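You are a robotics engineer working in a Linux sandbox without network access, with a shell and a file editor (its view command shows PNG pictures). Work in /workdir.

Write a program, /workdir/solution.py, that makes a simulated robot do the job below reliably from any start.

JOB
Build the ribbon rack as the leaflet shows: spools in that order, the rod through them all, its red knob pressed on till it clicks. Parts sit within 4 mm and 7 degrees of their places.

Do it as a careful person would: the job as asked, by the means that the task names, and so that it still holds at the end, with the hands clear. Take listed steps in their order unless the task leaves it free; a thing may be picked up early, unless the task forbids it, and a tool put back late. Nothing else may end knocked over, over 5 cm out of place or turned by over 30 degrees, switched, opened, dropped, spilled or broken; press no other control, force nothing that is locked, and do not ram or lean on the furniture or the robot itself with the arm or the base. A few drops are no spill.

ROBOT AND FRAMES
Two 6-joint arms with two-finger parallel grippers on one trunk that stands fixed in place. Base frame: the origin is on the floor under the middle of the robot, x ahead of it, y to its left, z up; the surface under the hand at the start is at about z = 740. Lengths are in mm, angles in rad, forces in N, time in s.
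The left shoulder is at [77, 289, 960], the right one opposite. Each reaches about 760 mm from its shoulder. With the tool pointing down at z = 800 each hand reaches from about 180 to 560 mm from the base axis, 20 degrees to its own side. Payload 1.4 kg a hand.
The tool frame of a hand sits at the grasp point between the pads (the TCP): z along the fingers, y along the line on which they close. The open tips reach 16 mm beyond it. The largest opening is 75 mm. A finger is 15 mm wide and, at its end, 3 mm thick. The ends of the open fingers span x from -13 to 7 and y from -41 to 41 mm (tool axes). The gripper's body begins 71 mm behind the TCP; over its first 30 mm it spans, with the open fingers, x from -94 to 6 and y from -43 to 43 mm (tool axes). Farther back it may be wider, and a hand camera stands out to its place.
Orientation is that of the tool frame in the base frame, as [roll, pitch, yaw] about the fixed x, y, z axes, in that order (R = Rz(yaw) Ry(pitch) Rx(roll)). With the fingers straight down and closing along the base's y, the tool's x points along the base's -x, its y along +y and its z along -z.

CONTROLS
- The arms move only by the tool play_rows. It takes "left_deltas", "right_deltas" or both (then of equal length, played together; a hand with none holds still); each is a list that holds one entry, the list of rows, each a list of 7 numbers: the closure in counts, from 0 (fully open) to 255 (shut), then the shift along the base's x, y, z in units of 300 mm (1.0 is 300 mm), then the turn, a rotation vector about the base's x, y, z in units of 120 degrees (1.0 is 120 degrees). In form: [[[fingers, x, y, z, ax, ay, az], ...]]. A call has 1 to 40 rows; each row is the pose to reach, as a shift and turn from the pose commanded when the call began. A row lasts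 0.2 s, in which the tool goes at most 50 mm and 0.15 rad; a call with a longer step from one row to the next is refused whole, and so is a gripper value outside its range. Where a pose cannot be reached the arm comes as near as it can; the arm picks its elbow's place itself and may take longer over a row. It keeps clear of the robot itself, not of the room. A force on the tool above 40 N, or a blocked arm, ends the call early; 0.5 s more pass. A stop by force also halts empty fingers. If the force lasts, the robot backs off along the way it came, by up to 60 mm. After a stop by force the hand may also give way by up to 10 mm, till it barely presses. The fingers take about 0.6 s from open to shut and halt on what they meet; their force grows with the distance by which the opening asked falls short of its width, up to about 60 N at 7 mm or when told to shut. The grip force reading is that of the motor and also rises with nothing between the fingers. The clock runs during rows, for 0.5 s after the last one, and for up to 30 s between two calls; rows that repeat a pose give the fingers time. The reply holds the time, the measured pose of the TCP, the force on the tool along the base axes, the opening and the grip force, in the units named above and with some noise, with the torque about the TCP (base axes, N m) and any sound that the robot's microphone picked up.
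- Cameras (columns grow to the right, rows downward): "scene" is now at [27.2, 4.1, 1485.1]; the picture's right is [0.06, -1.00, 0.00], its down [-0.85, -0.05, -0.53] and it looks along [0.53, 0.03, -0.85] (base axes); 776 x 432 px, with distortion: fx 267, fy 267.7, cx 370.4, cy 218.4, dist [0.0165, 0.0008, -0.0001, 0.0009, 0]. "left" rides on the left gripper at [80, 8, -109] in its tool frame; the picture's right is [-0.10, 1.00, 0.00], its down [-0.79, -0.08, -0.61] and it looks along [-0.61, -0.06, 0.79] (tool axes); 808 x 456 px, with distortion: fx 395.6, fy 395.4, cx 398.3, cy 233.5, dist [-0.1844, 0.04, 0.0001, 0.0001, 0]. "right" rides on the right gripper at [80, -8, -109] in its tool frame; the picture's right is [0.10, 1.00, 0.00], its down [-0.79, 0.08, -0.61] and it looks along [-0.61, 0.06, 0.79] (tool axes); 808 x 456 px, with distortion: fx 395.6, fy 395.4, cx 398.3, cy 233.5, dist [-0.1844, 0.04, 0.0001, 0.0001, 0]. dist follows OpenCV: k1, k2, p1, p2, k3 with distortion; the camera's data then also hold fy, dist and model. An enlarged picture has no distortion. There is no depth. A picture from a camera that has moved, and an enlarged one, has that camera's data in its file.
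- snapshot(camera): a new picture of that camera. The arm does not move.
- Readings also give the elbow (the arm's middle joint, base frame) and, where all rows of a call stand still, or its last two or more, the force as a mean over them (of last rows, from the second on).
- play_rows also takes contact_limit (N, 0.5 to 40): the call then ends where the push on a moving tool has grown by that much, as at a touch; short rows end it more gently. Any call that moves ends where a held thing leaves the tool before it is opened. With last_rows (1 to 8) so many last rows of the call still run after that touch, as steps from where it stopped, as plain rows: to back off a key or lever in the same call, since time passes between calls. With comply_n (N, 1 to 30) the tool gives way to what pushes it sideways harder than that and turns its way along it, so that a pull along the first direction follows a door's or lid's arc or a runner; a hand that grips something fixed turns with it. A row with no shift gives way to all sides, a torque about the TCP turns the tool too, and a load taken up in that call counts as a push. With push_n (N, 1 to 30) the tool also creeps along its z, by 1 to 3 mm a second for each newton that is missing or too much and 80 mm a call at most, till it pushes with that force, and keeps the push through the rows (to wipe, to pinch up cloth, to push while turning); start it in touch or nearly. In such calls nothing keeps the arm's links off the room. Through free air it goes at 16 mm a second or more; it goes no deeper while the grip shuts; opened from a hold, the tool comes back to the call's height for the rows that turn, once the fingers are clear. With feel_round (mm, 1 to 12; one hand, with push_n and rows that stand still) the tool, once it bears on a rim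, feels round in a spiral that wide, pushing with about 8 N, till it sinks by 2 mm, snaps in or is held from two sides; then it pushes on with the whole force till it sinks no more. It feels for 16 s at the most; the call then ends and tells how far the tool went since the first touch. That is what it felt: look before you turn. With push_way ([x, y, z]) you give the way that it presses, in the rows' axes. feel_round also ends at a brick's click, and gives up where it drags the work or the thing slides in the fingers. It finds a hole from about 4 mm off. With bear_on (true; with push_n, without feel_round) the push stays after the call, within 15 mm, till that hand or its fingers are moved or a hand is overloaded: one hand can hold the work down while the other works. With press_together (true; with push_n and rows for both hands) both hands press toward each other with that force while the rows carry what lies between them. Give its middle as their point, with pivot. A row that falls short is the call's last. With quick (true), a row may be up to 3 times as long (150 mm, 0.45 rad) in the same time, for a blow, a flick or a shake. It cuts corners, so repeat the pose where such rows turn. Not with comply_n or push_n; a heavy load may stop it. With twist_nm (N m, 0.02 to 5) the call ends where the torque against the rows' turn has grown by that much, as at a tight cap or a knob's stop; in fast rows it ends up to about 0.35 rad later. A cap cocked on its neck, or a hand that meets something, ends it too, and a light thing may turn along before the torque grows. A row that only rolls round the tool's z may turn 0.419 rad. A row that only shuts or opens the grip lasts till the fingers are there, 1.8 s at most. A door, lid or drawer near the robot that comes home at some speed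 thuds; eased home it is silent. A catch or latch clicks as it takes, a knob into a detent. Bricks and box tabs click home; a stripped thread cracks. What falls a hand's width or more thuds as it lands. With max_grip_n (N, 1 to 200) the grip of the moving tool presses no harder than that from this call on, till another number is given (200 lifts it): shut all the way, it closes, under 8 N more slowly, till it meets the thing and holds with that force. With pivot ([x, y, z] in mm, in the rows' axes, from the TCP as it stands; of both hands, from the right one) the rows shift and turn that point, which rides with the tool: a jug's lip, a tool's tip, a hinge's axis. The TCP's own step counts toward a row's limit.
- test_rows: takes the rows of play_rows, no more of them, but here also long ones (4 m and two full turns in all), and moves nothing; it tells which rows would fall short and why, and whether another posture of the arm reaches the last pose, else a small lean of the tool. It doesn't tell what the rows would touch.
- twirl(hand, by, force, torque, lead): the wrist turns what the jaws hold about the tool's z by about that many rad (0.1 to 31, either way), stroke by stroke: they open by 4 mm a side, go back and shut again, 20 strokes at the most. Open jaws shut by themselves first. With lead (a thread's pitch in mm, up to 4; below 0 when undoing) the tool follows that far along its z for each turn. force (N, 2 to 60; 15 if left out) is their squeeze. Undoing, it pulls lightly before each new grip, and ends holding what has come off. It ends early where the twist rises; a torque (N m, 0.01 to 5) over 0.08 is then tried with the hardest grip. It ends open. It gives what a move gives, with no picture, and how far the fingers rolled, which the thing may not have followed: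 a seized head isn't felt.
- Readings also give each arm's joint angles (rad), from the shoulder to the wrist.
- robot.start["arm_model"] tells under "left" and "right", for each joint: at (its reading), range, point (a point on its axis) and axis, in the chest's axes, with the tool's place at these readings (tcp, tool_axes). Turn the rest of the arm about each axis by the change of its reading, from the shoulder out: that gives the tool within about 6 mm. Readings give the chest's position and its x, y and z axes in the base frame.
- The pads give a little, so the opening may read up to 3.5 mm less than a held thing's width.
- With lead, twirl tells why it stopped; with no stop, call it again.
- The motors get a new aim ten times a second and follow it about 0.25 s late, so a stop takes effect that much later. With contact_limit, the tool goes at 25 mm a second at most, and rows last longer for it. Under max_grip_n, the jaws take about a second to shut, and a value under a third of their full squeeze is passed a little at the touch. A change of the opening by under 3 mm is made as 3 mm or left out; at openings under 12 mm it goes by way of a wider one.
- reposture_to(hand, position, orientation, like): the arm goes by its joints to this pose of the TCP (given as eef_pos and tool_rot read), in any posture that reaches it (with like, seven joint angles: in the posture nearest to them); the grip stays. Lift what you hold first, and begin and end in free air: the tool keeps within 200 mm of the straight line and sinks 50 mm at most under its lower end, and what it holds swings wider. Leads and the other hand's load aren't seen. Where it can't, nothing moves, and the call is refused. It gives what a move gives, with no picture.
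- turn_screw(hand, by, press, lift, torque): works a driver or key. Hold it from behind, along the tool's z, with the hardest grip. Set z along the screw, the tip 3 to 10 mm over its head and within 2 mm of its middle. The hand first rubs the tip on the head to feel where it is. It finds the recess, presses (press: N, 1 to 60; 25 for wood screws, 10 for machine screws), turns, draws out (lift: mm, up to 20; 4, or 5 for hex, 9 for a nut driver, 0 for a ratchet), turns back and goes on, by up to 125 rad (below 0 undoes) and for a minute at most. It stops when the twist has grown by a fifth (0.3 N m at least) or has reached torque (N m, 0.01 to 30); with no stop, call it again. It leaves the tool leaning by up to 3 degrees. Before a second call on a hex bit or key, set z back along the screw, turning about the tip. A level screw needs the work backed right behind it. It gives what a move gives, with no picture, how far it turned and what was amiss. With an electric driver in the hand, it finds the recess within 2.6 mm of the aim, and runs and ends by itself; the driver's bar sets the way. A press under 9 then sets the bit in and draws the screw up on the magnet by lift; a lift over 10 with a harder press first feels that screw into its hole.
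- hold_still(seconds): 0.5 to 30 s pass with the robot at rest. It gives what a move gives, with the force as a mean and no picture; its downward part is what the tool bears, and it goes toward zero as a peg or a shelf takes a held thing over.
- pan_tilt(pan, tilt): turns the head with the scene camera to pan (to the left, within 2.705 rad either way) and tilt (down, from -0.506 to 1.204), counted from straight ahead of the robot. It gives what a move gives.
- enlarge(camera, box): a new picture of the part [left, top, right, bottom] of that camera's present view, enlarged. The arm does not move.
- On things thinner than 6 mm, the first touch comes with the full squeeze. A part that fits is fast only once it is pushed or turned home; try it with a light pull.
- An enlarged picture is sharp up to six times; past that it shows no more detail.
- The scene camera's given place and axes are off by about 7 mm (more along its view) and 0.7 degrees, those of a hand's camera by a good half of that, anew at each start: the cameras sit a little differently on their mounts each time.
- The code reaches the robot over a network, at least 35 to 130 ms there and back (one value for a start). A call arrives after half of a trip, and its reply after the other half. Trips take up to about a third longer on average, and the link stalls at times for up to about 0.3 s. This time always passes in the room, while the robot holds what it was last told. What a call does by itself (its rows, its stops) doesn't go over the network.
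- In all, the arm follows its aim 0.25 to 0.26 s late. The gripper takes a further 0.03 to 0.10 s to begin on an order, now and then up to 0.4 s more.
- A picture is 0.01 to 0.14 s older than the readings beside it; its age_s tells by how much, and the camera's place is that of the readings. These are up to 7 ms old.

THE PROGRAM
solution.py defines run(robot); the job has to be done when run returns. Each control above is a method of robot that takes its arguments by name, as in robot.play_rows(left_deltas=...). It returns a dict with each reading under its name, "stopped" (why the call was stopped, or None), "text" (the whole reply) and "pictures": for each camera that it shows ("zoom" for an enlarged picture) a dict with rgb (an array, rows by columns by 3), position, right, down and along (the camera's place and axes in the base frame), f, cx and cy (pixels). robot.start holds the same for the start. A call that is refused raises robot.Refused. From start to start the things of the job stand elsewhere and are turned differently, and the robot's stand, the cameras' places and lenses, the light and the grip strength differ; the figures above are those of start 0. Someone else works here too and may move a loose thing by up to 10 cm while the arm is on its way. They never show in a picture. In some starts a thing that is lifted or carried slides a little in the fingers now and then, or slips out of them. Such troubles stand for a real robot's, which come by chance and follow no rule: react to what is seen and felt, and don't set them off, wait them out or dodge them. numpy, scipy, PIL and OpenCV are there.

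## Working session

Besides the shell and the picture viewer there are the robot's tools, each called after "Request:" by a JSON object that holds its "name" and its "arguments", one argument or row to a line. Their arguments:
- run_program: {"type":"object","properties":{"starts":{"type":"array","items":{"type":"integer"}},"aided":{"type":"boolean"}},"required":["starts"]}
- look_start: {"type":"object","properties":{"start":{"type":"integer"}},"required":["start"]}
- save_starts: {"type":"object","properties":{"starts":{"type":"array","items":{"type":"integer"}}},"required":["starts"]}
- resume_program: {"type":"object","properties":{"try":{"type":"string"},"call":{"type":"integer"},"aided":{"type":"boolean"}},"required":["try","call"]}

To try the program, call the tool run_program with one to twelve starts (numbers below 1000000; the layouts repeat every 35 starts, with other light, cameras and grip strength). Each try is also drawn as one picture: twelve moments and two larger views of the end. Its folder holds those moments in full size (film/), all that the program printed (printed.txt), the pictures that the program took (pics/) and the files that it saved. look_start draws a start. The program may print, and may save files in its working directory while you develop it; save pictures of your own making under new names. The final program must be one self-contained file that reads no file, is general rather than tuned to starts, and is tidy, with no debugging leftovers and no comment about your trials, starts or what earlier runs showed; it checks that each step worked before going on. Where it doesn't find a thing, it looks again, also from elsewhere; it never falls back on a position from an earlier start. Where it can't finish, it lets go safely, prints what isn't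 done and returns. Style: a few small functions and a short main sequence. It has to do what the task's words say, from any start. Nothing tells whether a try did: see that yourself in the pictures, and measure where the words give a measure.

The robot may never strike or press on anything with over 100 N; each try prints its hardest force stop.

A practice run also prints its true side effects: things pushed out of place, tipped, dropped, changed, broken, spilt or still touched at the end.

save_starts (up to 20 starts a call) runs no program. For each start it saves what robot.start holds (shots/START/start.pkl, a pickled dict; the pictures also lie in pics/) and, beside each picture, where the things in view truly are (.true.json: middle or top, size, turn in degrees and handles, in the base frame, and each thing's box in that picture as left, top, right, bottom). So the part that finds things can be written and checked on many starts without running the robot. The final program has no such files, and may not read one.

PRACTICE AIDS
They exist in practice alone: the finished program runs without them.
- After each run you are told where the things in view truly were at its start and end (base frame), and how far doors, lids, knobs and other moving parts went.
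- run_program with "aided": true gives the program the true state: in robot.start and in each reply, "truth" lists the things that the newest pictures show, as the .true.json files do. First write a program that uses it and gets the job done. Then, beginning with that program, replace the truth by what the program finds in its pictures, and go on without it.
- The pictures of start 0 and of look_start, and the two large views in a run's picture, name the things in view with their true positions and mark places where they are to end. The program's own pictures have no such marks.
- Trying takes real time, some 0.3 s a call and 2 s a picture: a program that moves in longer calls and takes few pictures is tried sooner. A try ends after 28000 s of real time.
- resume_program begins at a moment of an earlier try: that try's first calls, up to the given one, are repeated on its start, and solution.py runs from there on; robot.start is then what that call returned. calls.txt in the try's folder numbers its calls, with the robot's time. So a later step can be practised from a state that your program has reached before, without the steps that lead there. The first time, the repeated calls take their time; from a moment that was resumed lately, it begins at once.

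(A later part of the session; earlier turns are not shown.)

View /tmp/a.png

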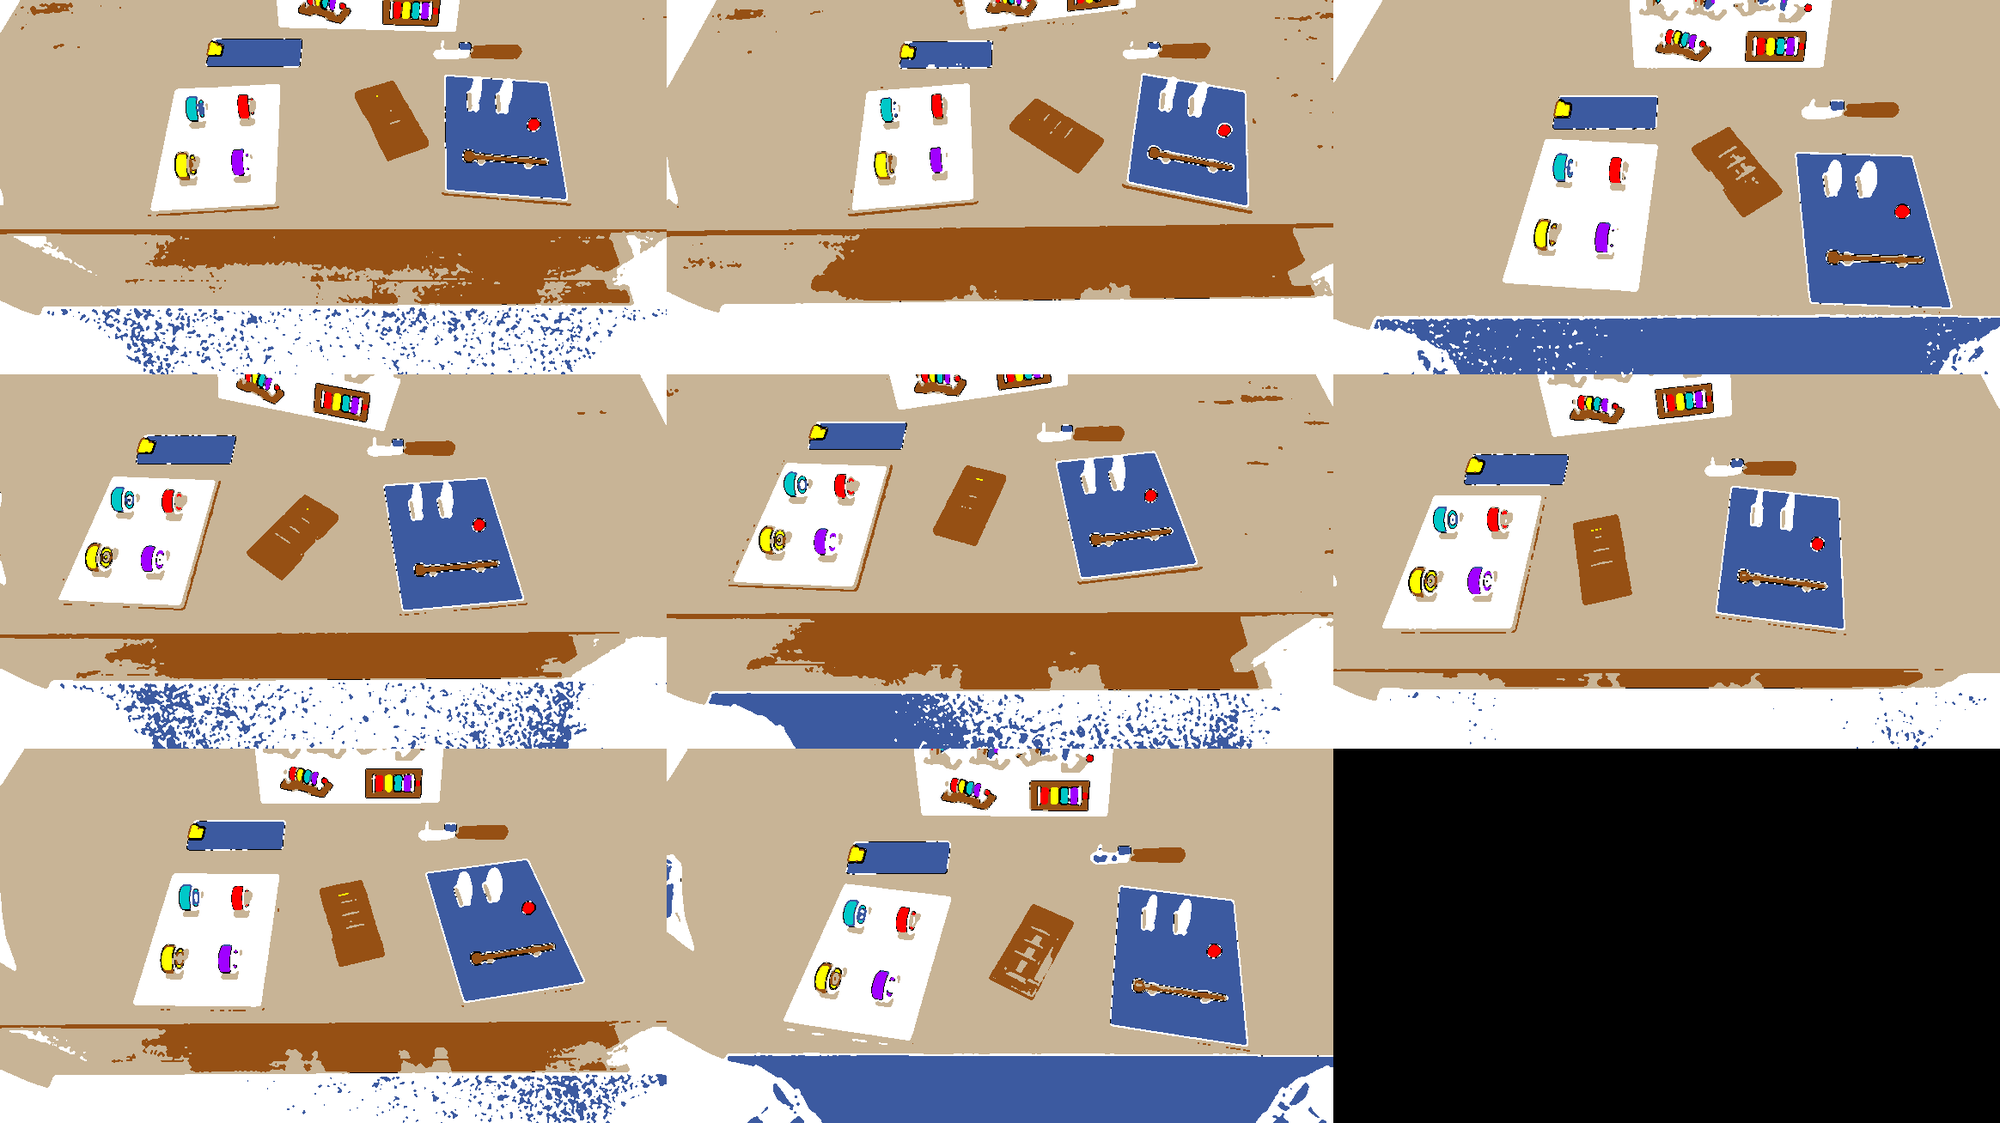

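```bash
cd /workdir; ls -la . src dev; cat src/a_geometry.py src/b_shapes.py
```

```text
.:
total 56
drwxr-xr-x  8 agent agent 4096 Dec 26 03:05 .
drwxr-xr-x 22 root  root  4096 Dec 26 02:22 ..
drwxr-xr-x  2 agent agent 4096 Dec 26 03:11 dev
-rw-r--r--  1 agent agent  482 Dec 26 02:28 mont.py
drwxr-xr-x  2 agent agent 4096 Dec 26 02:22 pics
-rw-r--r--  1 agent agent  516 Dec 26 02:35 pm.py
drwxr-xr-x 21 agent agent 4096 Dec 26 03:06 runs
drwxr-xr-x 37 agent agent 4096 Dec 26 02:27 shots
-rw-r--r--  1 agent agent 5595 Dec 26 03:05 solution.py
drwxr-xr-x  2 agent agent 4096 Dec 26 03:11 src
drwxr-xr-x  3 agent agent 4096 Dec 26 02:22 start0
-rw-r--r--  1 agent agent  658 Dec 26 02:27 tab.py

dev:
total 88
drwxr-xr-x 2 agent agent 4096 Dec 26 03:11 .
drwxr-xr-x 8 agent agent 4096 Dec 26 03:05 ..
-rw-r--r-- 1 agent agent 1878 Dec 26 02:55 an6.py
-rw-r--r-- 1 agent agent 1903 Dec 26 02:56 an6b.py
-rw-r--r-- 1 agent agent 1786 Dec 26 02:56 an6c.py
-rw-r--r-- 1 agent agent 2739 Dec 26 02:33 base0.py
-rw-r--r-- 1 agent agent  918 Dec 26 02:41 dbg.py
-rw-r--r-- 1 agent agent  808 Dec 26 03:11 dbg2.py
-rw-r--r-- 1 agent agent  722 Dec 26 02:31 e1.py
-rw-r--r-- 1 agent agent  895 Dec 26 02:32 e2.py
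-rw-r--r-- 1 agent agent 1984 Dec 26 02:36 e3.py
-rw-r--r-- 1 agent agent 1893 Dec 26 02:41 e4.py
-rw-r--r-- 1 agent agent 1347 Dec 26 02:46 e5.py
-rw-r--r-- 1 agent agent 1739 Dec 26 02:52 e6.py
-rw-r--r-- 1 agent agent 1181 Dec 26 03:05 e7.py
-rw-r--r-- 1 agent agent  286 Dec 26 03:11 fake.py
-rw-r--r-- 1 agent agent 1675 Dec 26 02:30 kin.py
-rw-r--r-- 1 agent agent 2438 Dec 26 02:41 meas.py
-rw-r--r-- 1 agent agent 3303 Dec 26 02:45 shapes0.py
-rw-r--r-- 1 agent agent 9486 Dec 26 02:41 vis.py

src:
total 52
drwxr-xr-x 2 agent agent 4096 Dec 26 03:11 .
drwxr-xr-x 8 agent agent 4096 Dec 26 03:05 ..
-rw-r--r-- 1 agent agent 3098 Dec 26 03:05 a_geometry.py
-rw-r--r-- 1 agent agent 6334 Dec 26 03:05 b_shapes.py
-rw-r--r-- 1 agent agent 7773 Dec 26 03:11 c_pictures.py
-rw-r--r-- 1 agent agent 5100 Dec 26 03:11 d_belief.py
-rw-r--r-- 1 agent agent 7511 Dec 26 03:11 e_hand.py
-rw-r--r-- 1 agent agent 5528 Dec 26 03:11 f_cell.py
"""Builds the ribbon rack: the ends into the base, the spools in the leaflet's order, the rod, the knob.

Each part is known as an edge model. A look lays that model on a picture, which corrects both the
part's pose and the error of the arm that carries the camera. Lengths are in mm. Poses are 4 x 4
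matrices; a motion is a shift followed by a rotation vector; a spread is in mm and degrees.
The rack's own frame has x from the rod's head to the knob, and the label on the side of -y.
"""
import cv2
import numpy as np
from scipy.spatial import ConvexHull
from scipy.spatial.transform import Rotation

inv, norm = np.linalg.inv, np.linalg.norm
X, Y, Z = np.eye(3)

TABLE, TRAY, RIM = 740., 746., 758.       # heights of the table, a tray's floor and its rim
CLEAR = 895.                              # height at which a hand and its load pass over everything
AXIS = 46.                                # height of the rod's axis in the rack
SLOT, PITCH = 59., 28.25                  # half the distance of the ends; distance of the spools
ROD, HEAD = 142., 16.                     # lengths of the rod's shaft and head
PAD = np.array([-1.5, 0, 9])              # the middle of the pads in the tool frame


class Trouble(Exception):
    """A step went wrong and may be tried again."""


# ---------------------------------------------------------------- poses

def twist(motion):
    motion = np.asarray(motion, float)
    T = np.tile(np.eye(4), motion.shape[:-1] + (1, 1))
    T[..., :3, :3], T[..., :3, 3] = Rotation.from_rotvec(motion[..., 3:]).as_matrix(), motion[..., :3]
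    return T


def shift(x=0., y=0., z=0.):
    return twist([x, y, z, 0, 0, 0])


def turn(axis, degrees):
    return twist(np.multiply.outer(np.radians(degrees), np.r_[0, 0, 0, axis]))


def gap(goal, T):
    """The motion, along the parent's axes and about T's origin, that takes T to the goal."""
    R = goal[..., :3, :3] @ np.swapaxes(T[..., :3, :3], -1, -2)
    return np.concatenate([goal[..., :3, 3] - T[..., :3, 3], Rotation.from_matrix(R).as_rotvec()], axis=-1)


def nudge(T, motion):
    """The inverse of gap."""
    return twist(motion + np.r_[T[:3, 3], 0, 0, 0]) @ shift(*-T[:3, 3]) @ T


def adjoint(T):
    """Carries small motions from the frame T to its parent."""
    R = T[:3, :3]
    return np.block([[R, np.cross(T[:3, 3], R.T).T], [0 * R, R]])


def apply(T, points):
    return np.asarray(points, float) @ np.swapaxes(T[..., :3, :3], -1, -2) + T[..., :3, 3]


def unit(v):
    return v / np.maximum(norm(v, axis=-1, keepdims=True), 1e-9)


def angle(a, b):
    return np.degrees(np.arccos(np.clip(unit(a) @ unit(b), -1, 1)))


def heading(v):
    return np.degrees(np.arctan2(v[1], v[0]))


def grip(point, yaw, tilt):
    """The tool's pose with the pads at a point: fingers down, leaning toward the camera's side by tilt."""
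    return shift(*point) @ turn(Z, yaw) @ turn(Y, 180 - tilt) @ shift(*-PAD)


def camera_pose(picture):
    T = shift(*picture['position'])
    T[:3, :3] = Rotation.from_matrix(np.transpose([picture[k] for k in ('right', 'down', 'along')])).as_matrix()
    return T


# ---------------------------------------------------------------- the shapes of the parts

def box(xs, ys, zs):
    return np.array([(x, y, z) for x in xs for y in ys for z in zs], float)


class Shape:
    """Edges that show in pictures, and convex solids that hide them. Round parts lie along x."""
    SPACING = 1.5

    def __init__(self):
        self.points = self.ways = self.corners = np.zeros((0, 3))
        self.tubes, self.solids = [], []

    def steps(self, length, least=1):
        n = max(least, round(length / self.SPACING))
        return (np.arange(n) + .5) / n

    def add(self, points, ways):
        self.points, self.ways = np.vstack([self.points, points]), np.vstack([self.ways, ways])

    def line(self, *corners):
        corners = np.array(corners, float)
        for a, b in zip(corners, corners[1:]):
            t = self.steps(norm(b - a))
            self.add(a + np.outer(t, b - a), np.outer(t * 0 + 1, unit(b - a)))

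    def ring(self, x, r, arc=2 * np.pi):
        a = arc * self.steps(arc * r, 12)
        self.add(np.c_[0 * a + x, r * np.cos(a), r * np.sin(a)], np.c_[0 * a, -np.sin(a), np.cos(a)])

    def tube(self, x0, x1, r):
        self.tubes.append((x0 + (x1 - x0) * self.steps(abs(x1 - x0), 2), r))

    def solid(self, corners):
        self.corners = np.vstack([self.corners, corners])
        self.solids.append(np.unique(ConvexHull(corners).equations.round(4), axis=0))

    def turned(self, *profile):
        a = np.linspace(0, 2 * np.pi, 20, endpoint=False)
        self.solid(np.vstack([np.c_[0 * a + x, r * np.cos(a), r * np.sin(a)] for x, r in profile]))

    def edges(self, eye):
        """Points and directions of all edges, with the outlines of tubes as seen from the eye."""
        points, ways = [self.points], [self.ways]
        for x, r in self.tubes:
            for side in (1, -1):
                a = np.arctan2(eye[2], eye[1]) + side * np.arccos(r / max(r, norm(eye[1:])))
                points.append(np.c_[x, 0 * x + r * np.cos(a), 0 * x + r * np.sin(a)])
                ways.append(np.tile(X, (len(x), 1)))
        return np.vstack(points), np.vstack(ways)

    def hides(self, points, eye, grow):
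        hidden = np.zeros(len(points), bool)
        for planes in self.solids:
            a = points @ planes[:, :3].T + planes[:, 3] - grow
            b = planes[:, :3] @ eye + planes[:, 3] - grow
            t = a / np.where(abs(a - b) < 1e-9, 1e-9, a - b)
            enter = np.where(a > 0, np.where(b > 0, 2, t), 0).max(axis=1)
            hidden |= enter < np.where((b > 0) & (a <= 0), t, 1).min(axis=1)
        return hidden

    def distance(self, points):
        return np.min([(points @ planes[:, :3].T + planes[:, 3]).max(axis=-1) for planes in self.solids], axis=0)


def base_shape():
    s = Shape()
    s.solid(box((-85, 85), (-44, 44), (0, 16)))
    for z in (0, 16):
        s.line((-85, -44, z), (85, -44, z), (85, 44, z), (-85, 44, z), (-85, -44, z))
    for a in (1, -1):
        rail = [(a * 28.75, 16), (a * 28.75, 29.6), (a * 23.7, 29.6), (a * 8.1, 18.65)]
        s.solid([(x, y, z) for x in (-53.6, 53.6) for y, z in rail + [(a * 8.1, 16)]])
        for y, z in rail:
            s.line((-53.6, y, z), (53.6, y, z))
        for x in (53.9, 64.2):
            s.line((a * x, -44, 16), (a * x, 44, 16))
        for b in (1, -1):
            s.line((a * 85, b * 44, 0), (a * 85, b * 44, 16))
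            s.line((a * 54.8, b * 44, 16), (a * 54.8, b * 21.1, 16), (a * 63.3, b * 21.1, 16), (a * 63.3, b * 44, 16))
            s.line(*[(b * 53.6, y, z) for y, z in rail])
    for x in (-PITCH, 0, PITCH):
        s.solid(np.vstack([box((x - 1.55, x + 1.55), (-22, 22), (16, 34)), box((x,), (-19, 19), (36,))]))
        s.line((x, -19, 36), (x, 19, 36))
        for a in (1, -1):
            s.line(*[(x + a * 1.55, y, z) for y, z in ((-22, 28.6), (-22, 34), (22, 34), (22, 28.6))])
            s.line((x - 1.55, a * 22, 34), (x + 1.55, a * 22, 34))
    return s


def end_shape():
    s = Shape()
    arch = [(28 * np.cos(a), 28 * np.sin(a)) for a in np.linspace(0, np.pi, 15)]
    s.solid([(x, y, z) for x in (-4, 4) for y, z in arch + [(28, -30), (-28, -30)]])
    s.solid(box((-4, 4), (-20, 20), (-42, -30)))
    s.tube(-4, 4, 28)
    foot = [(28, 0), (28, -30), (20, -30), (20, -42), (-20, -42), (-20, -30), (-28, -30), (-28, 0)]
    for a in (1, -1):
        s.ring(a * 4, 28, np.pi)
        s.ring(a * 4, 5.35)
        s.line(*[(a * 4, y, z) for y, z in foot])
        for y, z in ((28, -30), (20, -42)):
            s.line((-4, a * y, z), (4, a * y, z))
    return s


def spool_shape():
    s = Shape()
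    s.turned((-10.35, 25.2), (10.35, 25.2))
    s.tube(-10.35, 10.35, 25.2)
    for a in (1, -1):
        s.turned((a * 10.35, 27), (a * 12, 27))
        for x, r in ((12, 27), (10.35, 27), (10.35, 25.2), (12, 18.4), (12, 11.25), (12, 7.5)):
            s.ring(a * x, r)
    return s


def rod_shape():
    """The origin is at the tip."""
    s = Shape()
    shaft, head = [(0, 3), (-2, 5)], [(-ROD, 9), (-ROD - 2, 11), (-ROD - HEAD + 2, 11), (-ROD - HEAD, 9)]
    s.turned(*shaft, (-ROD, 5))
    s.turned(*head)
    s.tube(-2, -ROD, 5)
    s.tube(-ROD - 2, -ROD - HEAD + 2, 11)
    for x, r in shaft + head:
        s.ring(x, r)
    return s


def knob_shape():
    """The origin is at the mouth of the bore."""
    s = Shape()
    s.turned((0, 10.1), (.9, 11), (14, 11), (17, 7.9))
    s.tube(.9, 14, 11)
    for x, r in ((0, 5.23), (.9, 11), (11.35, 11), (14, 11), (17, 7.9)):
        s.ring(x, r)
    return s


def gripper_shape(opening):
    s = Shape()
    s.solid(box((-95, 7), (-58, 58), (-60, -100)))
    s.solid(box((-75, -12), (-32, 32), (-100, -250)))
    for a in (1, -1):
        def finger(*points):
            return [(x, a * (opening / 2 + y), z) for x, y, z in points]
        waist = [(5.5, 0, -11.6), (5.5, 7.6, -11.6), (-31, 0, -11.6), (-31, 5, -11.6)]
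        s.solid(finger((5.1, 0, 16), (5.1, 3.2, 16), (-7.8, 0, 14.3), (-7.8, 3.2, 14.3), *waist))
        s.solid(finger(*waist, *box((6, -75), (0, 30), (-60,)), *box((-95,), (0, 30), (-47, -60))))
        s.line(*finger((5.09, 3.18, 14.47), (5.47, 7.55, -11.57), (5.63, 19.85, -41.3)))
        s.line(*finger((5.09, 0, 15.97), (5.09, 3.18, 15.97)))
        s.line(*finger((5.09, 0, 15.47), (-7.8, 0, 14.26), (-44.1, 1.72, -27.5)))
    return s
```

```bash
cd /workdir; cat src/c_pictures.py src/d_belief.py
```

```text
# ---------------------------------------------------------------- laying shapes on pictures

class View:
    """An undistorted picture, the pose of its camera, and the shapes that may hide something in it."""
    CELL, TURNS = 3, 12

    def __init__(self, picture, T, blockers=(), faint=.008):
        self.rgb, self.T, self.blockers = picture['rgb'], T, blockers
        self.f, self.centre = picture['f'], np.array([picture['cx'], picture['cy']])
        self.size = np.array(self.rgb.shape[1::-1])
        log = cv2.GaussianBlur(np.log(self.rgb.astype(np.float32) + 25), (0, 0), .9)
        log = 2 * log - log.mean(axis=2, keepdims=True)
        self.gx, self.gy = (cv2.Sobel(log, cv2.CV_32F, dx, 1 - dx) / 8 for dx in (1, 0))
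        self.faint = max(faint, 3 * np.median(norm(self.gx, axis=2)))
        self.maps = np.array([self.edge_map(k * np.pi / self.TURNS) for k in range(self.TURNS)])

    def edge_map(self, a):
        """A coarse map of the edges whose normal has the direction a."""
        c = self.clarity(self.gx, self.gy, np.float32(np.cos(a)), np.float32(np.sin(a))) ** 2
        c = cv2.dilate(c / (c + np.float32(self.faint ** 2)), np.ones((3, 3)))
        return cv2.GaussianBlur(cv2.resize(c, tuple(self.size // self.CELL), interpolation=cv2.INTER_AREA), (0, 0), .7)

    @staticmethod
    def clarity(gx, gy, nx, ny):
        across, along = (np.sqrt(np.einsum('...i,...i', g, g)) for g in (gx * nx + gy * ny, gy * nx - gx * ny))
        return np.maximum(across - 1.5 * along, 0)

    def project(self, points):
        P = apply(inv(self.T), points)
        return self.f * P[..., :2] / np.maximum(P[..., 2:], 1) + self.centre

    def cast(self, pixel, height):
        """The point at this height that the pixel shows."""
        ray = self.T[:3, :3] @ np.r_[(pixel - self.centre) / self.f, 1]
        return self.T[:3, 3] + ray * (height - self.T[2, 3]) / ray[2]

    def colours(self, points):
        u, v = np.moveaxis(np.clip(self.project(points).round().astype(int), 0, self.size - 1), -1, 0)
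        return self.rgb[v, u]

    def outline(self, shape, T):
        """The shape's visible edge points, their pixels, and the edges' normals in the picture."""
        eye = self.T[:3, 3]
        points, ways = shape.edges(apply(inv(T), eye))
        points, ways = apply(T, points), ways @ T[:3, :3].T
        uv = self.project(points)
        seen = ((uv > 4) & (uv < self.size - 5)).all(axis=1) & (norm(np.cross(ways, unit(points - eye)), axis=1) > .15)
        for other, pose, grow in [(shape, T, -.12), *self.blockers]:
            if other.solids:
                seen[seen] = ~other.hides(apply(inv(pose), points[seen]), apply(inv(pose), eye), grow)
        way = unit(self.project(points + .1 * ways) - uv)
        return points[seen], uv[seen], np.c_[-way[:, 1], way[:, 0]][seen]

    def crossings(self, uv, normals, reach):
        """The offsets of the picture's edges that cross each normal within reach, and their weights."""
        steps = np.arange(-reach, reach + 1.)
        at = (uv[:, None] + steps[:, None] * normals[:, None]).astype(np.float32)
        gx, gy = (cv2.remap(g, at[..., 0], at[..., 1], cv2.INTER_LINEAR) for g in (self.gx, self.gy))
        c = self.clarity(gx, gy, normals[:, None, :1], normals[:, None, 1:])
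        a, b, d = c[:, :-2], c[:, 1:-1], c[:, 2:]
        peak = (b > a) & (b >= d)
        offsets = steps[1:-1] + np.where(peak, (d - a) / np.maximum(2 * (2 * b - a - d), 1e-9), 0)
        return offsets, peak * b * b / (b * b + self.faint ** 2)

    def slopes(self, points, normals, T):
        """How many pixels the points go along their normals for a small motion of the pose T."""
        P = apply(inv(self.T), points)
        g = (self.f / P[:, 2:] * np.c_[normals, -(normals * P[:, :2]).sum(axis=1) / P[:, 2]]) @ self.T[:3, :3].T
        return np.c_[g, np.cross(points - T[:3, 3], g)]

    def shifts(self, shape, T, reach, count):
        """The pixel shifts within reach (mm) at which the outline matches best, each after its score."""
        points, uv, normals = self.outline(shape, T)
        if len(points) < 12:
            return []
        n = int(reach * self.f / apply(inv(self.T), points.mean(axis=0))[2] / self.CELL) + 1
        maps = np.pad(self.maps, ((0, 0), (n, n + 1), (n, n + 1)))
        kinds = np.round(np.arctan2(normals[:, 1], normals[:, 0]) / np.pi * self.TURNS).astype(int) % self.TURNS
        some = np.linspace(0, len(uv) - 1, min(len(uv), 250)).astype(int)
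        total = sum(maps[k, v:v + 2 * n + 1, u:u + 2 * n + 1] for k, (u, v) in zip(kinds[some], uv[some].astype(int) // self.CELL))
        v, u = np.nonzero(total == cv2.dilate(total, np.ones((5, 5))))
        return [(total[v[i], u[i]] / len(some), (np.array([u[i], v[i]]) - n) * self.CELL)
                for i in np.argsort(-total[v, u])[:count]]

    def fit(self, shape, expected, doubt, T):
        """Slides the shape from T onto the edges; gives the share that match, the pose and its covariance."""
        prior = inv(doubt)
        for blur in (4, 3, 2, 1.4, 1, 1):
            points, uv, normals = self.outline(shape, T)
            if len(points) < 12:
                return 0., T, doubt
            J, (offsets, weights) = self.slopes(points, normals, T), self.crossings(uv, normals, int(3 * blur) + 2)
            step = np.zeros(6)
            for _ in range(5):
                w = weights * np.exp(-.5 * ((offsets - (J @ step)[:, None]) / blur) ** 2)
                total = w.sum(axis=1)
                trust = total / (total + .3) / (4 + blur ** 2)
                H = J.T @ (trust[:, None] * J) + prior
                step = np.linalg.solve(H, J.T @ (trust * (w * offsets).sum(axis=1) / (total + 1e-9)) - prior @ gap(T, expected))
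            T = nudge(T, step)
        return w.max(axis=1).mean(), T, inv(H)

    def tinted(self, shape, T, colour):
        """The share of the shape's edges that have the colour beside them."""
        u, v = self.outline(shape, T)[1].round().astype(int).T
        return cv2.dilate(masks(self.rgb)[colour], np.ones((7, 7)))[v, u].sum() / max(len(u), 1)

    def match(self, shape, poses, doubt, reach):
        """Fits from the likeliest starts near the poses, the best first: what fit gives, and that pose."""
        starts = [(score, pixels, T) for T in poses for score, pixels in self.shifts(shape, T, reach, 3)]
        fits = []
        for _, pixels, T in sorted(starts, key=lambda start: -start[0])[:3 if len(poses) == 1 else 6]:
            J = self.slopes(np.tile(apply(T, shape.points.mean(axis=0)), (2, 1)), np.eye(2), T)[:, :3]
            way = doubt[:3, :3] @ J.T @ np.linalg.solve(J @ doubt[:3, :3] @ J.T, pixels)
            fits.append((*self.fit(shape, T, doubt, shift(*way) @ T), T))
        return sorted(fits, key=lambda found: -found[0])


HUES = {'table': (0, 0), 'wood': (.1, .14), 'white': (-.13, -.18), 'blue': (-.23, -.29),
        'red': (.7, -.3), 'yellow': (.03, .7), 'teal': (-.8, -.2), 'purple': (.15, -.8)}


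def masks(rgb, table=(170, 142, 114)):
    """Which pixels have which colour; HUES are log(red / green) and log(green / blue), less the table's."""
    log = np.log((cv2.GaussianBlur(rgb.astype(np.float32), (0, 0), .8) + 3) / np.add(table, 3, dtype=np.float32))
    nearest = np.argmin([(log[..., 0] - log[..., 1] - a) ** 2 + (log[..., 1] - log[..., 2] - b) ** 2
                         for a, b in HUES.values()], axis=0)
    return {name: cv2.medianBlur((nearest == k).astype(np.uint8), 3) for k, name in enumerate(HUES)}


def blobs(mask):
    """The area and the middle of each patch of a mask, the largest first."""
    _, _, stats, middles = cv2.connectedComponentsWithStats(mask)
    return sorted(zip(stats[1:, cv2.CC_STAT_AREA], middles[1:]), key=lambda blob: -blob[0])


# ---------------------------------------------------------------- what is believed about the room

def covariance(spread):
    return np.diag(np.r_[spread[:3], np.radians(spread[3:])] ** 2)


class Belief:
    """One Kalman filter for the parts' poses, the head camera's pose and the arms' joint offsets."""

    def __init__(self):
        self.members, self.P = [], np.zeros((0, 0))

    def join(self, member):
        member.slot = slice(len(self.P), len(self.P) + 6)
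        self.members.append(member)
        self.P = np.pad(self.P, (0, 6))

    def doubt(self, member, extra, afresh=False):
        if afresh:
            self.P[member.slot] = self.P[:, member.slot] = 0
        self.P[member.slot, member.slot] += extra

    def relative(self, thing, camera):
        """How the errors of all members move the thing against the camera."""
        A = np.zeros((6, len(self.P)))
        for member, sign in ((thing, 1), (camera, -1)):
            while member is not None:
                A[:, member.slot] += sign * adjoint(shift(*-thing.pose[:3, 3])) @ member.leverage()
                member = member.parent
        return A

    def correct(self, thing, camera, seen, before, after):
        """Takes in that the camera saw the thing at a pose, which narrowed its covariance."""
        seen = inv(camera.pose) @ seen
        gain = self.P @ self.relative(thing, camera).T @ inv(before)
        self.P -= gain @ (before - after) @ gain.T
        change = gain @ gap(camera.pose @ seen, thing.pose)
        for member in self.members:
            member.adjust(change[member.slot])


class Body:
    """Something with an uncertain pose: in the room, in a hand or in the rack."""

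    def __init__(self, belief):
        self.belief, self.parent, self.local = belief, None, None
        belief.join(self)

    @property
    def frame(self):
        return np.eye(4) if self.parent is None else self.parent.pose

    @property
    def pose(self):
        return self.frame @ self.local

    def leverage(self):
        return adjoint(self.frame @ shift(*self.local[:3, 3]))

    def adjust(self, motion):
        if self.local is not None:
            self.local = nudge(self.local, motion)

    def doubt(self, spread, about=None, afresh=False):
        lever = adjoint(shift(*(0 * X if about is None else about - self.local[:3, 3])))
        self.belief.doubt(self, lever @ covariance(spread) @ lever.T, afresh)

    def put(self, parent, local, spread, about=None):
        self.parent, self.local = parent, local
        self.doubt(spread, about, afresh=True)


class Part(Body):
    """rests: the ways it can lie on a surface; turns: the turns that leave its shape the same."""

    def __init__(self, belief, name, colour, shape, area, rests, turns, tint=0.):
        super().__init__(belief)
        self.name, self.colour, self.shape, self.area = name, colour, shape, area
        self.rests, self.turns, self.tint = rests, turns, tint
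        self.middle = (shape.corners.min(axis=0) + shape.corners.max(axis=0)) / 2
        self.radius = norm(shape.corners - self.middle, axis=1).max()

    @property
    def centre(self):
        return apply(self.pose, self.middle)

    def lying(self, spot, surface):
        """All the poses in which it could rest with its middle over the spot."""
        poses = []
        for rest, span in self.rests:
            T = shift(0, 0, surface - apply(rest, self.shape.corners)[:, 2].min()) @ shift(*-apply(rest, self.middle)[:2]) @ rest
            poses += list(shift(*spot[:2]) @ turn(Z, np.arange(0, span, 400 / self.radius)) @ T)
        return poses


class Lens:
    """The optics of one camera."""

    def __init__(self, robot, name):
        self.robot, self.name, self.data = robot, name, robot.start['pictures'][name]

    def picture(self, eye, points, margin):
        """An enlarged picture of the points, with a margin (mm) round them."""
        P = apply(inv(eye), points)
        depth = np.maximum(P[:, 2:], 30)
        xy, f, size = P[:, :2] / depth, self.data['f'], np.array(self.data['rgb'].shape[1::-1])
        r2, (k1, k2) = (xy ** 2).sum(axis=1, keepdims=True), self.data.get('dist', (0, 0))[:2]
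        uv = np.clip([self.data['cx'], self.data['cy']] + f * xy * (1 + k1 * r2 + k2 * r2 ** 2), 0, size)
        least = size * max(1 / 6, .16 * f / depth.mean())
        half = np.minimum(np.maximum(np.ptp(uv, axis=0) + 2 * margin * f / depth.mean(), least), size) / 2
        middle = np.clip((uv.min(axis=0) + uv.max(axis=0)) / 2, half, size - half)
        corners = [int(n) for n in np.r_[middle - half, middle + half]]
        return self.robot.enlarge(camera=self.name, box=corners)['pictures']['zoom']


class Head(Body):
    def __init__(self, robot, belief):
        super().__init__(belief)
        self.robot, self.lens = robot, Lens(robot, 'scene')

    @property
    def eye(self):
        return self.pose

    def aim(self, pan, tilt):
        self.robot.pan_tilt(pan=pan, tilt=tilt)
        self.put(None, camera_pose(self.robot.snapshot(camera='scene')['pictures']['scene']), (5, 5, 7, .6, .6, .6))
```

```bash
cd /workdir; cat src/e_hand.py src/f_cell.py; cat dev/fake.py dev/dbg2.py
```

```text
# ---------------------------------------------------------------- the arms

class Arm:
    """The kinematics of one arm, for many postures at once."""
    WEIGHTS = np.array([1, 1, 1, 200, 200, 200])

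    def __init__(self, start, side):
        model = start['arm_model'][side]
        self.used = np.flatnonzero(norm(model['axis'], axis=1) > .5)
        self.zero, self.axes = np.array(model['at'])[self.used], unit(np.array(model['axis'])[self.used])
        self.low, self.high = np.array(model['range'])[self.used].T
        self.points = np.array(model['point'])[self.used] + start['chest position']
        self.tool = shift(*np.add(model['tcp'], start['chest position']))
        self.tool[:3, :3] = Rotation.from_matrix(np.transpose(model['tool_axes'])).as_matrix()

    def place(self, joints):
        """The tool's poses, and how the joints move them."""
        T, axes, points = np.tile(np.eye(4), (len(joints), 1, 1)), [], []
        for axis, point, change in zip(self.axes, self.points, (joints - self.zero).T):
            axes.append(T[:, :3, :3] @ axis)
            points.append(apply(T, point))
            T = T @ (shift(*point) @ turn(axis, np.degrees(change)) @ shift(*-point))
        T = T @ self.tool
        return T, np.concatenate([np.cross(axes, T[:, :3, 3] - points), axes], axis=2).transpose(1, 2, 0)

    def solve(self, poses, offsets=0., seed=None):
        """The joints that bring the tool nearest to the poses, and how far it stays off."""
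        joints = np.tile(np.array([0, .5, 1.3, .8, 1.57, 0]) if seed is None else seed, (len(poses), 1))
        for _ in range(30):
            T, J = self.place(joints)
            error, J = self.WEIGHTS * gap(poses, T), self.WEIGHTS[:, None] * J
            step = np.linalg.solve(J.swapaxes(1, 2) @ J + 20 * np.eye(6), J.swapaxes(1, 2) @ error[..., None])[..., 0]
            if abs(step).max() < 2e-5:
                break
            step /= np.maximum(1, abs(step).max(axis=1, keepdims=True) / .4)
            joints = np.clip(joints + step, self.low + offsets, self.high + offsets)
        return joints, norm(error, axis=1)


class Hand:
    """An arm with its gripper and camera. All its poses are true ones, as far as the belief knows."""
    parent = None

    def __init__(self, robot, belief, side):
        self.robot, self.belief, self.side = robot, belief, side
        self.arm, self.lens = Arm(robot.start, side), Lens(robot, side)
        self.offsets, self.closure, self.load = np.zeros(6), 0., None
        belief.join(self)
        belief.doubt(self, np.diag(np.radians([.8, 1.5, 2, 3, 3, 3]) ** 2))
        self.read(robot.start)
        self.aim = self.reading
        self.mount = inv(self.reading) @ camera_pose(robot.start['pictures'][side])

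    def read(self, reply):
        self.reading = shift(*reply[self.side + '_eef_pos'])
        self.reading[:3, :3] = Rotation.from_euler('xyz', reply[self.side + '_tool_rot']).as_matrix()
        seed = np.array(reply[self.side + '_joint angles'])[self.arm.used]
        self.joints = self.arm.solve(self.reading[None], seed=seed)[0][0]
        self.opening, self.force = reply[self.side + '_gripper_width'], np.array(reply[self.side + '_wrist_force'])
        self.adjust(0.)

    def adjust(self, change):
        self.offsets = self.offsets + change
        (self.pose,), (self.J,) = self.arm.place((self.joints + self.offsets)[None])

    def leverage(self):
        return adjoint(shift(*self.pose[:3, 3])) @ self.J

    @property
    def eye(self):
        return self.pose @ self.mount

    def calibrate(self):
        """Finds how the camera sits on its mount from where it sees the open fingers."""
        fingers = gripper_shape(self.opening)
        fingers.solids = []
        view = View(self.lens.picture(self.mount, fingers.points, 10), self.mount, faint=.08)
        lever = adjoint(shift(*self.mount[:3, 3]))
        score, T = view.match(fingers, [np.eye(4)], lever @ covariance((5, 5, 5, .5, .5, .5)) @ lever.T, 14)[0][:2]
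        if score < .65:
            return False
        self.mount = inv(T) @ self.mount
        return True

    def strain(self, poses):
        """How hard the poses are to reach: about 1 near a joint's limit, without bound beyond it."""
        joints, miss = self.arm.solve(poses, self.offsets)
        room = np.minimum(joints - self.offsets - self.arm.low, self.arm.high + self.offsets - joints)
        room[:, 2] -= .15
        return np.where(miss < .5, 3 * np.exp(-room / .1).sum(axis=1), np.inf)

    def readings(self, goals, speed):
        """What the motors have to read, row by row, on straight lines through the goals."""
        poses, here = [], self.pose
        for goal in goals:
            way = gap(goal, here)
            n = int(max(norm(way[:3]) / speed, norm(way[3:]) / .1)) + 1
            poses += [nudge(here, way * k / n) for k in range(1, n + 1)]
            here = goal
        return list(self.arm.place(self.arm.solve(np.array(poses), self.offsets)[0] - self.offsets)[0])

    def rows(self, readings):
        units = np.repeat([300, np.radians(120)], 3)
        return [[[self.closure, *map(float, gap(reading, self.aim) / units)] for reading in readings]]

    def arrive(self, reply, reading, free):
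        """Takes in a call's reply. The arm's lag in free air is made up for in the next call."""
        before = self.joints
        self.read(reply)
        self.belief.doubt(self, min(norm(self.joints - before) + .02, 1) * np.diag(np.radians([.15, .2, .3, .3, .3, .3]) ** 2))
        self.aim = self.reading if reply['stopped'] else nudge(reading, .6 * free * gap(self.reading, reading))

    def play(self, readings, **options):
        reply = self.robot.play_rows(**{self.side + '_deltas': self.rows(readings)}, **options)
        self.arrive(reply, readings[-1], not options)
        return reply

    def move(self, *goals, speed=30):
        readings = self.readings(goals, speed)
        readings.append(readings[-1])
        for first in range(0, len(readings), 24):
            reply = self.play(readings[first:first + 24])
            if self.load and self.opening < 4:
                raise Trouble(f'the {self.load.name} left the {self.side} hand')
            if reply['stopped']:
                raise Trouble(f"the {self.side} arm was stopped: {reply['stopped']}")

    def settle(self, goal, within=.5):
        """Goes to a pose close by, again and again till the arm has come to rest near enough."""
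        for _ in range(5):
            self.move(goal, speed=8)
            if norm(gap(goal, self.pose)[:3]) < within:
                return

    def travel(self, goal):
        """Goes up, across at a clear height, and down."""
        ends = np.array([shift(z=max(0, CLEAR - T[2, 3])) @ T for T in (self.pose, goal)])
        if norm(gap(*ends)[3:]) > 1:
            half = self.arm.place(self.arm.solve(ends, self.offsets)[0].mean(axis=0, keepdims=True))[0][0]
            half[:3, 3] = ends[:, :3, 3].mean(axis=0)
            ends = [ends[0], half, ends[1]]
        self.move(*ends, goal)

    def press(self, goal, force):
        """Goes slowly toward a pose, till it meets a force."""
        readings = self.readings([goal], 3)
        return self.play(readings + readings[-1:], contact_limit=force)

    def jaws(self, opening):
        self.closure = float(np.clip(255 * (1 - opening / 75), 0, 255))
        self.robot.play_rows(**{self.side + '_deltas': self.rows([self.aim])})
        self.read(self.robot.hold_still(seconds=.5))


# ---------------------------------------------------------------- the workplace

GOOD = .5                                 # share of a part's edges that has to show for it to count as seen
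ROUND = turn(X, np.arange(0, 360, 15))
EVEN = turn(Z, [0, 180])
COLOURS = ('red', 'yellow', 'teal', 'purple')


class Cell:
    """The robot and the parts."""

    def __init__(self, robot):
        self.robot, self.belief = robot, Belief()
        self.head = Head(robot, self.belief)
        self.hands = self.left, self.right = [Hand(robot, self.belief, side) for side in ('left', 'right')]
        level, up, down = np.eye(4), turn(Y, -90), turn(Y, 90)
        self.base = Part(self.belief, 'base', 'wood', base_shape(), (7000, 25000), [(level, 180)], EVEN)
        self.ends = [Part(self.belief, 'end', 'white', end_shape(), (350, 6000), [(level, 180), (up, 360)], EVEN)
                     for _ in range(2)]
        self.spools = [Part(self.belief, colour + ' spool', colour, spool_shape(), (450, 3000), [(level, 180), (up, 1)],
                            np.concatenate(EVEN[:, None] @ ROUND), .2) for colour in COLOURS]
        self.rod = Part(self.belief, 'rod', 'wood', rod_shape(), (700, 4000), [(level, 360)], ROUND)
        self.knob = Part(self.belief, 'knob', 'red', knob_shape(), (200, 800), [(up, 1), (down, 1), (level, 360)], ROUND, .8)
        self.parts = [self.base, *self.spools, *self.ends, self.rod, self.knob]
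        self.holders = []

    def known(self, but=None):
        return [part for part in self.parts if part is not but and part.local is not None]

    def view(self, camera, points, margin, subject=None):
        blockers = [(gripper_shape(hand.opening), hand.pose, .7 if hand is camera else 3) for hand in self.hands]
        blockers += [(part.shape, part.pose, -.1) for part in self.known(subject)]
        return View(camera.lens.picture(camera.eye, points, margin), camera.eye, blockers)

    def look(self, camera, part, reach=12, poses=None):
        """Looks for a part within reach of where it is believed to be, or at any of the poses."""
        view = self.view(camera, apply(part.pose, part.shape.corners), reach, part)
        ray = part.centre - camera.eye[:3, 3]
        blur = .06 + .15 * norm(ray) / view.f
        bias = covariance(np.repeat([blur, np.degrees(blur / part.radius)], 3))
        bias[:3, :3] += np.outer(ray, ray) * (.4 * blur / part.radius) ** 2
        A = self.belief.relative(part, camera)
        doubt = A @ self.belief.P @ A.T + bias
        for score, T, narrowed, start in view.match(part.shape, [part.pose] if poses is None else poses, doubt, reach):
            if score > GOOD and (not part.tint or view.tinted(part.shape, T, part.colour) > part.tint):
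                part.local = inv(part.frame) @ start
                self.belief.correct(part, camera, T, doubt, narrowed)
                return True
        return False

    def overview(self):
        """A view of the whole workplace from the head, and its colours."""
        view = self.view(self.head, box((190, 760), (-520, 620), (TABLE,)), 0)
        table = np.median(view.colours(box(range(380, 700, 10), range(-450, 550, 10), (TABLE,))), axis=0)
        return view, masks(view.rgb, table)

    def seek(self, part, overview=None):
        """Finds a part wherever it lies: at patches of its colour and size, or where it was last."""
        view, colours = overview or self.overview()
        last = None if part.local is None else part.centre
        part.local, spots = None, []
        for area, pixel in blobs(colours[part.colour]):
            spot = view.cast(pixel, TRAY + 15)
            area *= (apply(inv(view.T), spot)[2] / view.f) ** 2
            taken = any(other.colour == part.colour and norm(other.centre - spot) < 30 for other in self.known())
            if part.area[0] < area < part.area[1] and not taken and 170 < spot[0] < 720 and abs(spot[1]) < 650:
                spots.append(spot)
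        spots.sort(key=lambda spot: norm(spot - (view.cast(view.centre, TABLE) if last is None else last)))
        surface, height, tilt = (TABLE, .3, .1) if part is self.base else (TRAY - 1, 5, 3)
        for spot in spots + ([] if last is None else [last]):
            poses = part.lying(spot, surface)
            part.put(None, poses[0], (30, 30, height, tilt, tilt, 10))
            if self.look(self.head, part, 40, poses):
                return
        part.local = None
        raise Trouble(f'the {part.name} is not to be seen')

    def read_leaflet(self):
        """Puts the spools in the order in which the leaflet draws their colours side by side."""
        colours = masks(self.view(self.head, box((640, 950), (-300, 450), (TABLE, TABLE + 60)), 0).rgb)
        rows = [[]]
        for spool in self.spools:
            rows = [row + [blob] for row in rows for blob in blobs(colours[spool.colour])[:5]]

        def looseness(row):
            return np.ptp([pixel for _, pixel in row], axis=0).sum() / min(area for area, _ in row) ** .5
        row = min(rows, key=looseness, default=None)
        if row is None or looseness(row) > 5:
            raise Trouble('the leaflet is not to be read')
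        self.spools = [self.spools[k] for k in np.argsort([pixel[0] for _, pixel in row])]

    def park(self, *hands):
        for hand in hands or self.hands:
            side = 1 if hand is self.left else -1
            rest = grip((250, side * 490, 980), side * 20, 0)
            if norm(gap(rest, hand.pose)[:3]) > 40:
                hand.travel(rest)


import pickle,time,sys
for f in ('a_geometry','b_shapes','c_pictures','d_belief','e_hand','f_cell'): exec(compile(open(f'/workdir/src/{f}.py').read(),f,'exec'))
np.set_printoptions(precision=2,suppress=True,linewidth=170)
from PIL import Image
exec(open('/workdir/dev/dbg2.py').read())
def overlay(view,shape,T,label=''):
    im=view.rgb.copy()
    P,uv,n=view.outline(shape,T)
    if len(P):
        off,w=view.crossings(uv,n,3); ok=(w*np.exp(-.5*off**2)).max(axis=1)>.3
        for (u,v),o in zip(uv,ok): cv2.circle(im,(int(round(u)),int(round(v))),1,(0,200,0) if o else (255,0,255),-1)
    cv2.putText(im,label,(4,18),0,.6,(0,0,0),3); cv2.putText(im,label,(4,18),0,.6,(255,255,0),1)
    return im
def sheet(ims,n,out,maxw=1800):
    from PIL import Image
    h=max(i.shape[0] for i in ims); w=max(i.shape[1] for i in ims)
    M=np.zeros((h*((len(ims)+n-1)//n),w*n,3),np.uint8)
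    for k,i in enumerate(ims): M[(k//n)*h:(k//n)*h+i.shape[0],(k%n)*w:(k%n)*w+i.shape[1]]=i
    M=Image.fromarray(M)
    if M.width>maxw: M=M.resize((maxw,int(M.height*maxw/M.width)),Image.LANCZOS)
    M.save(out)
```

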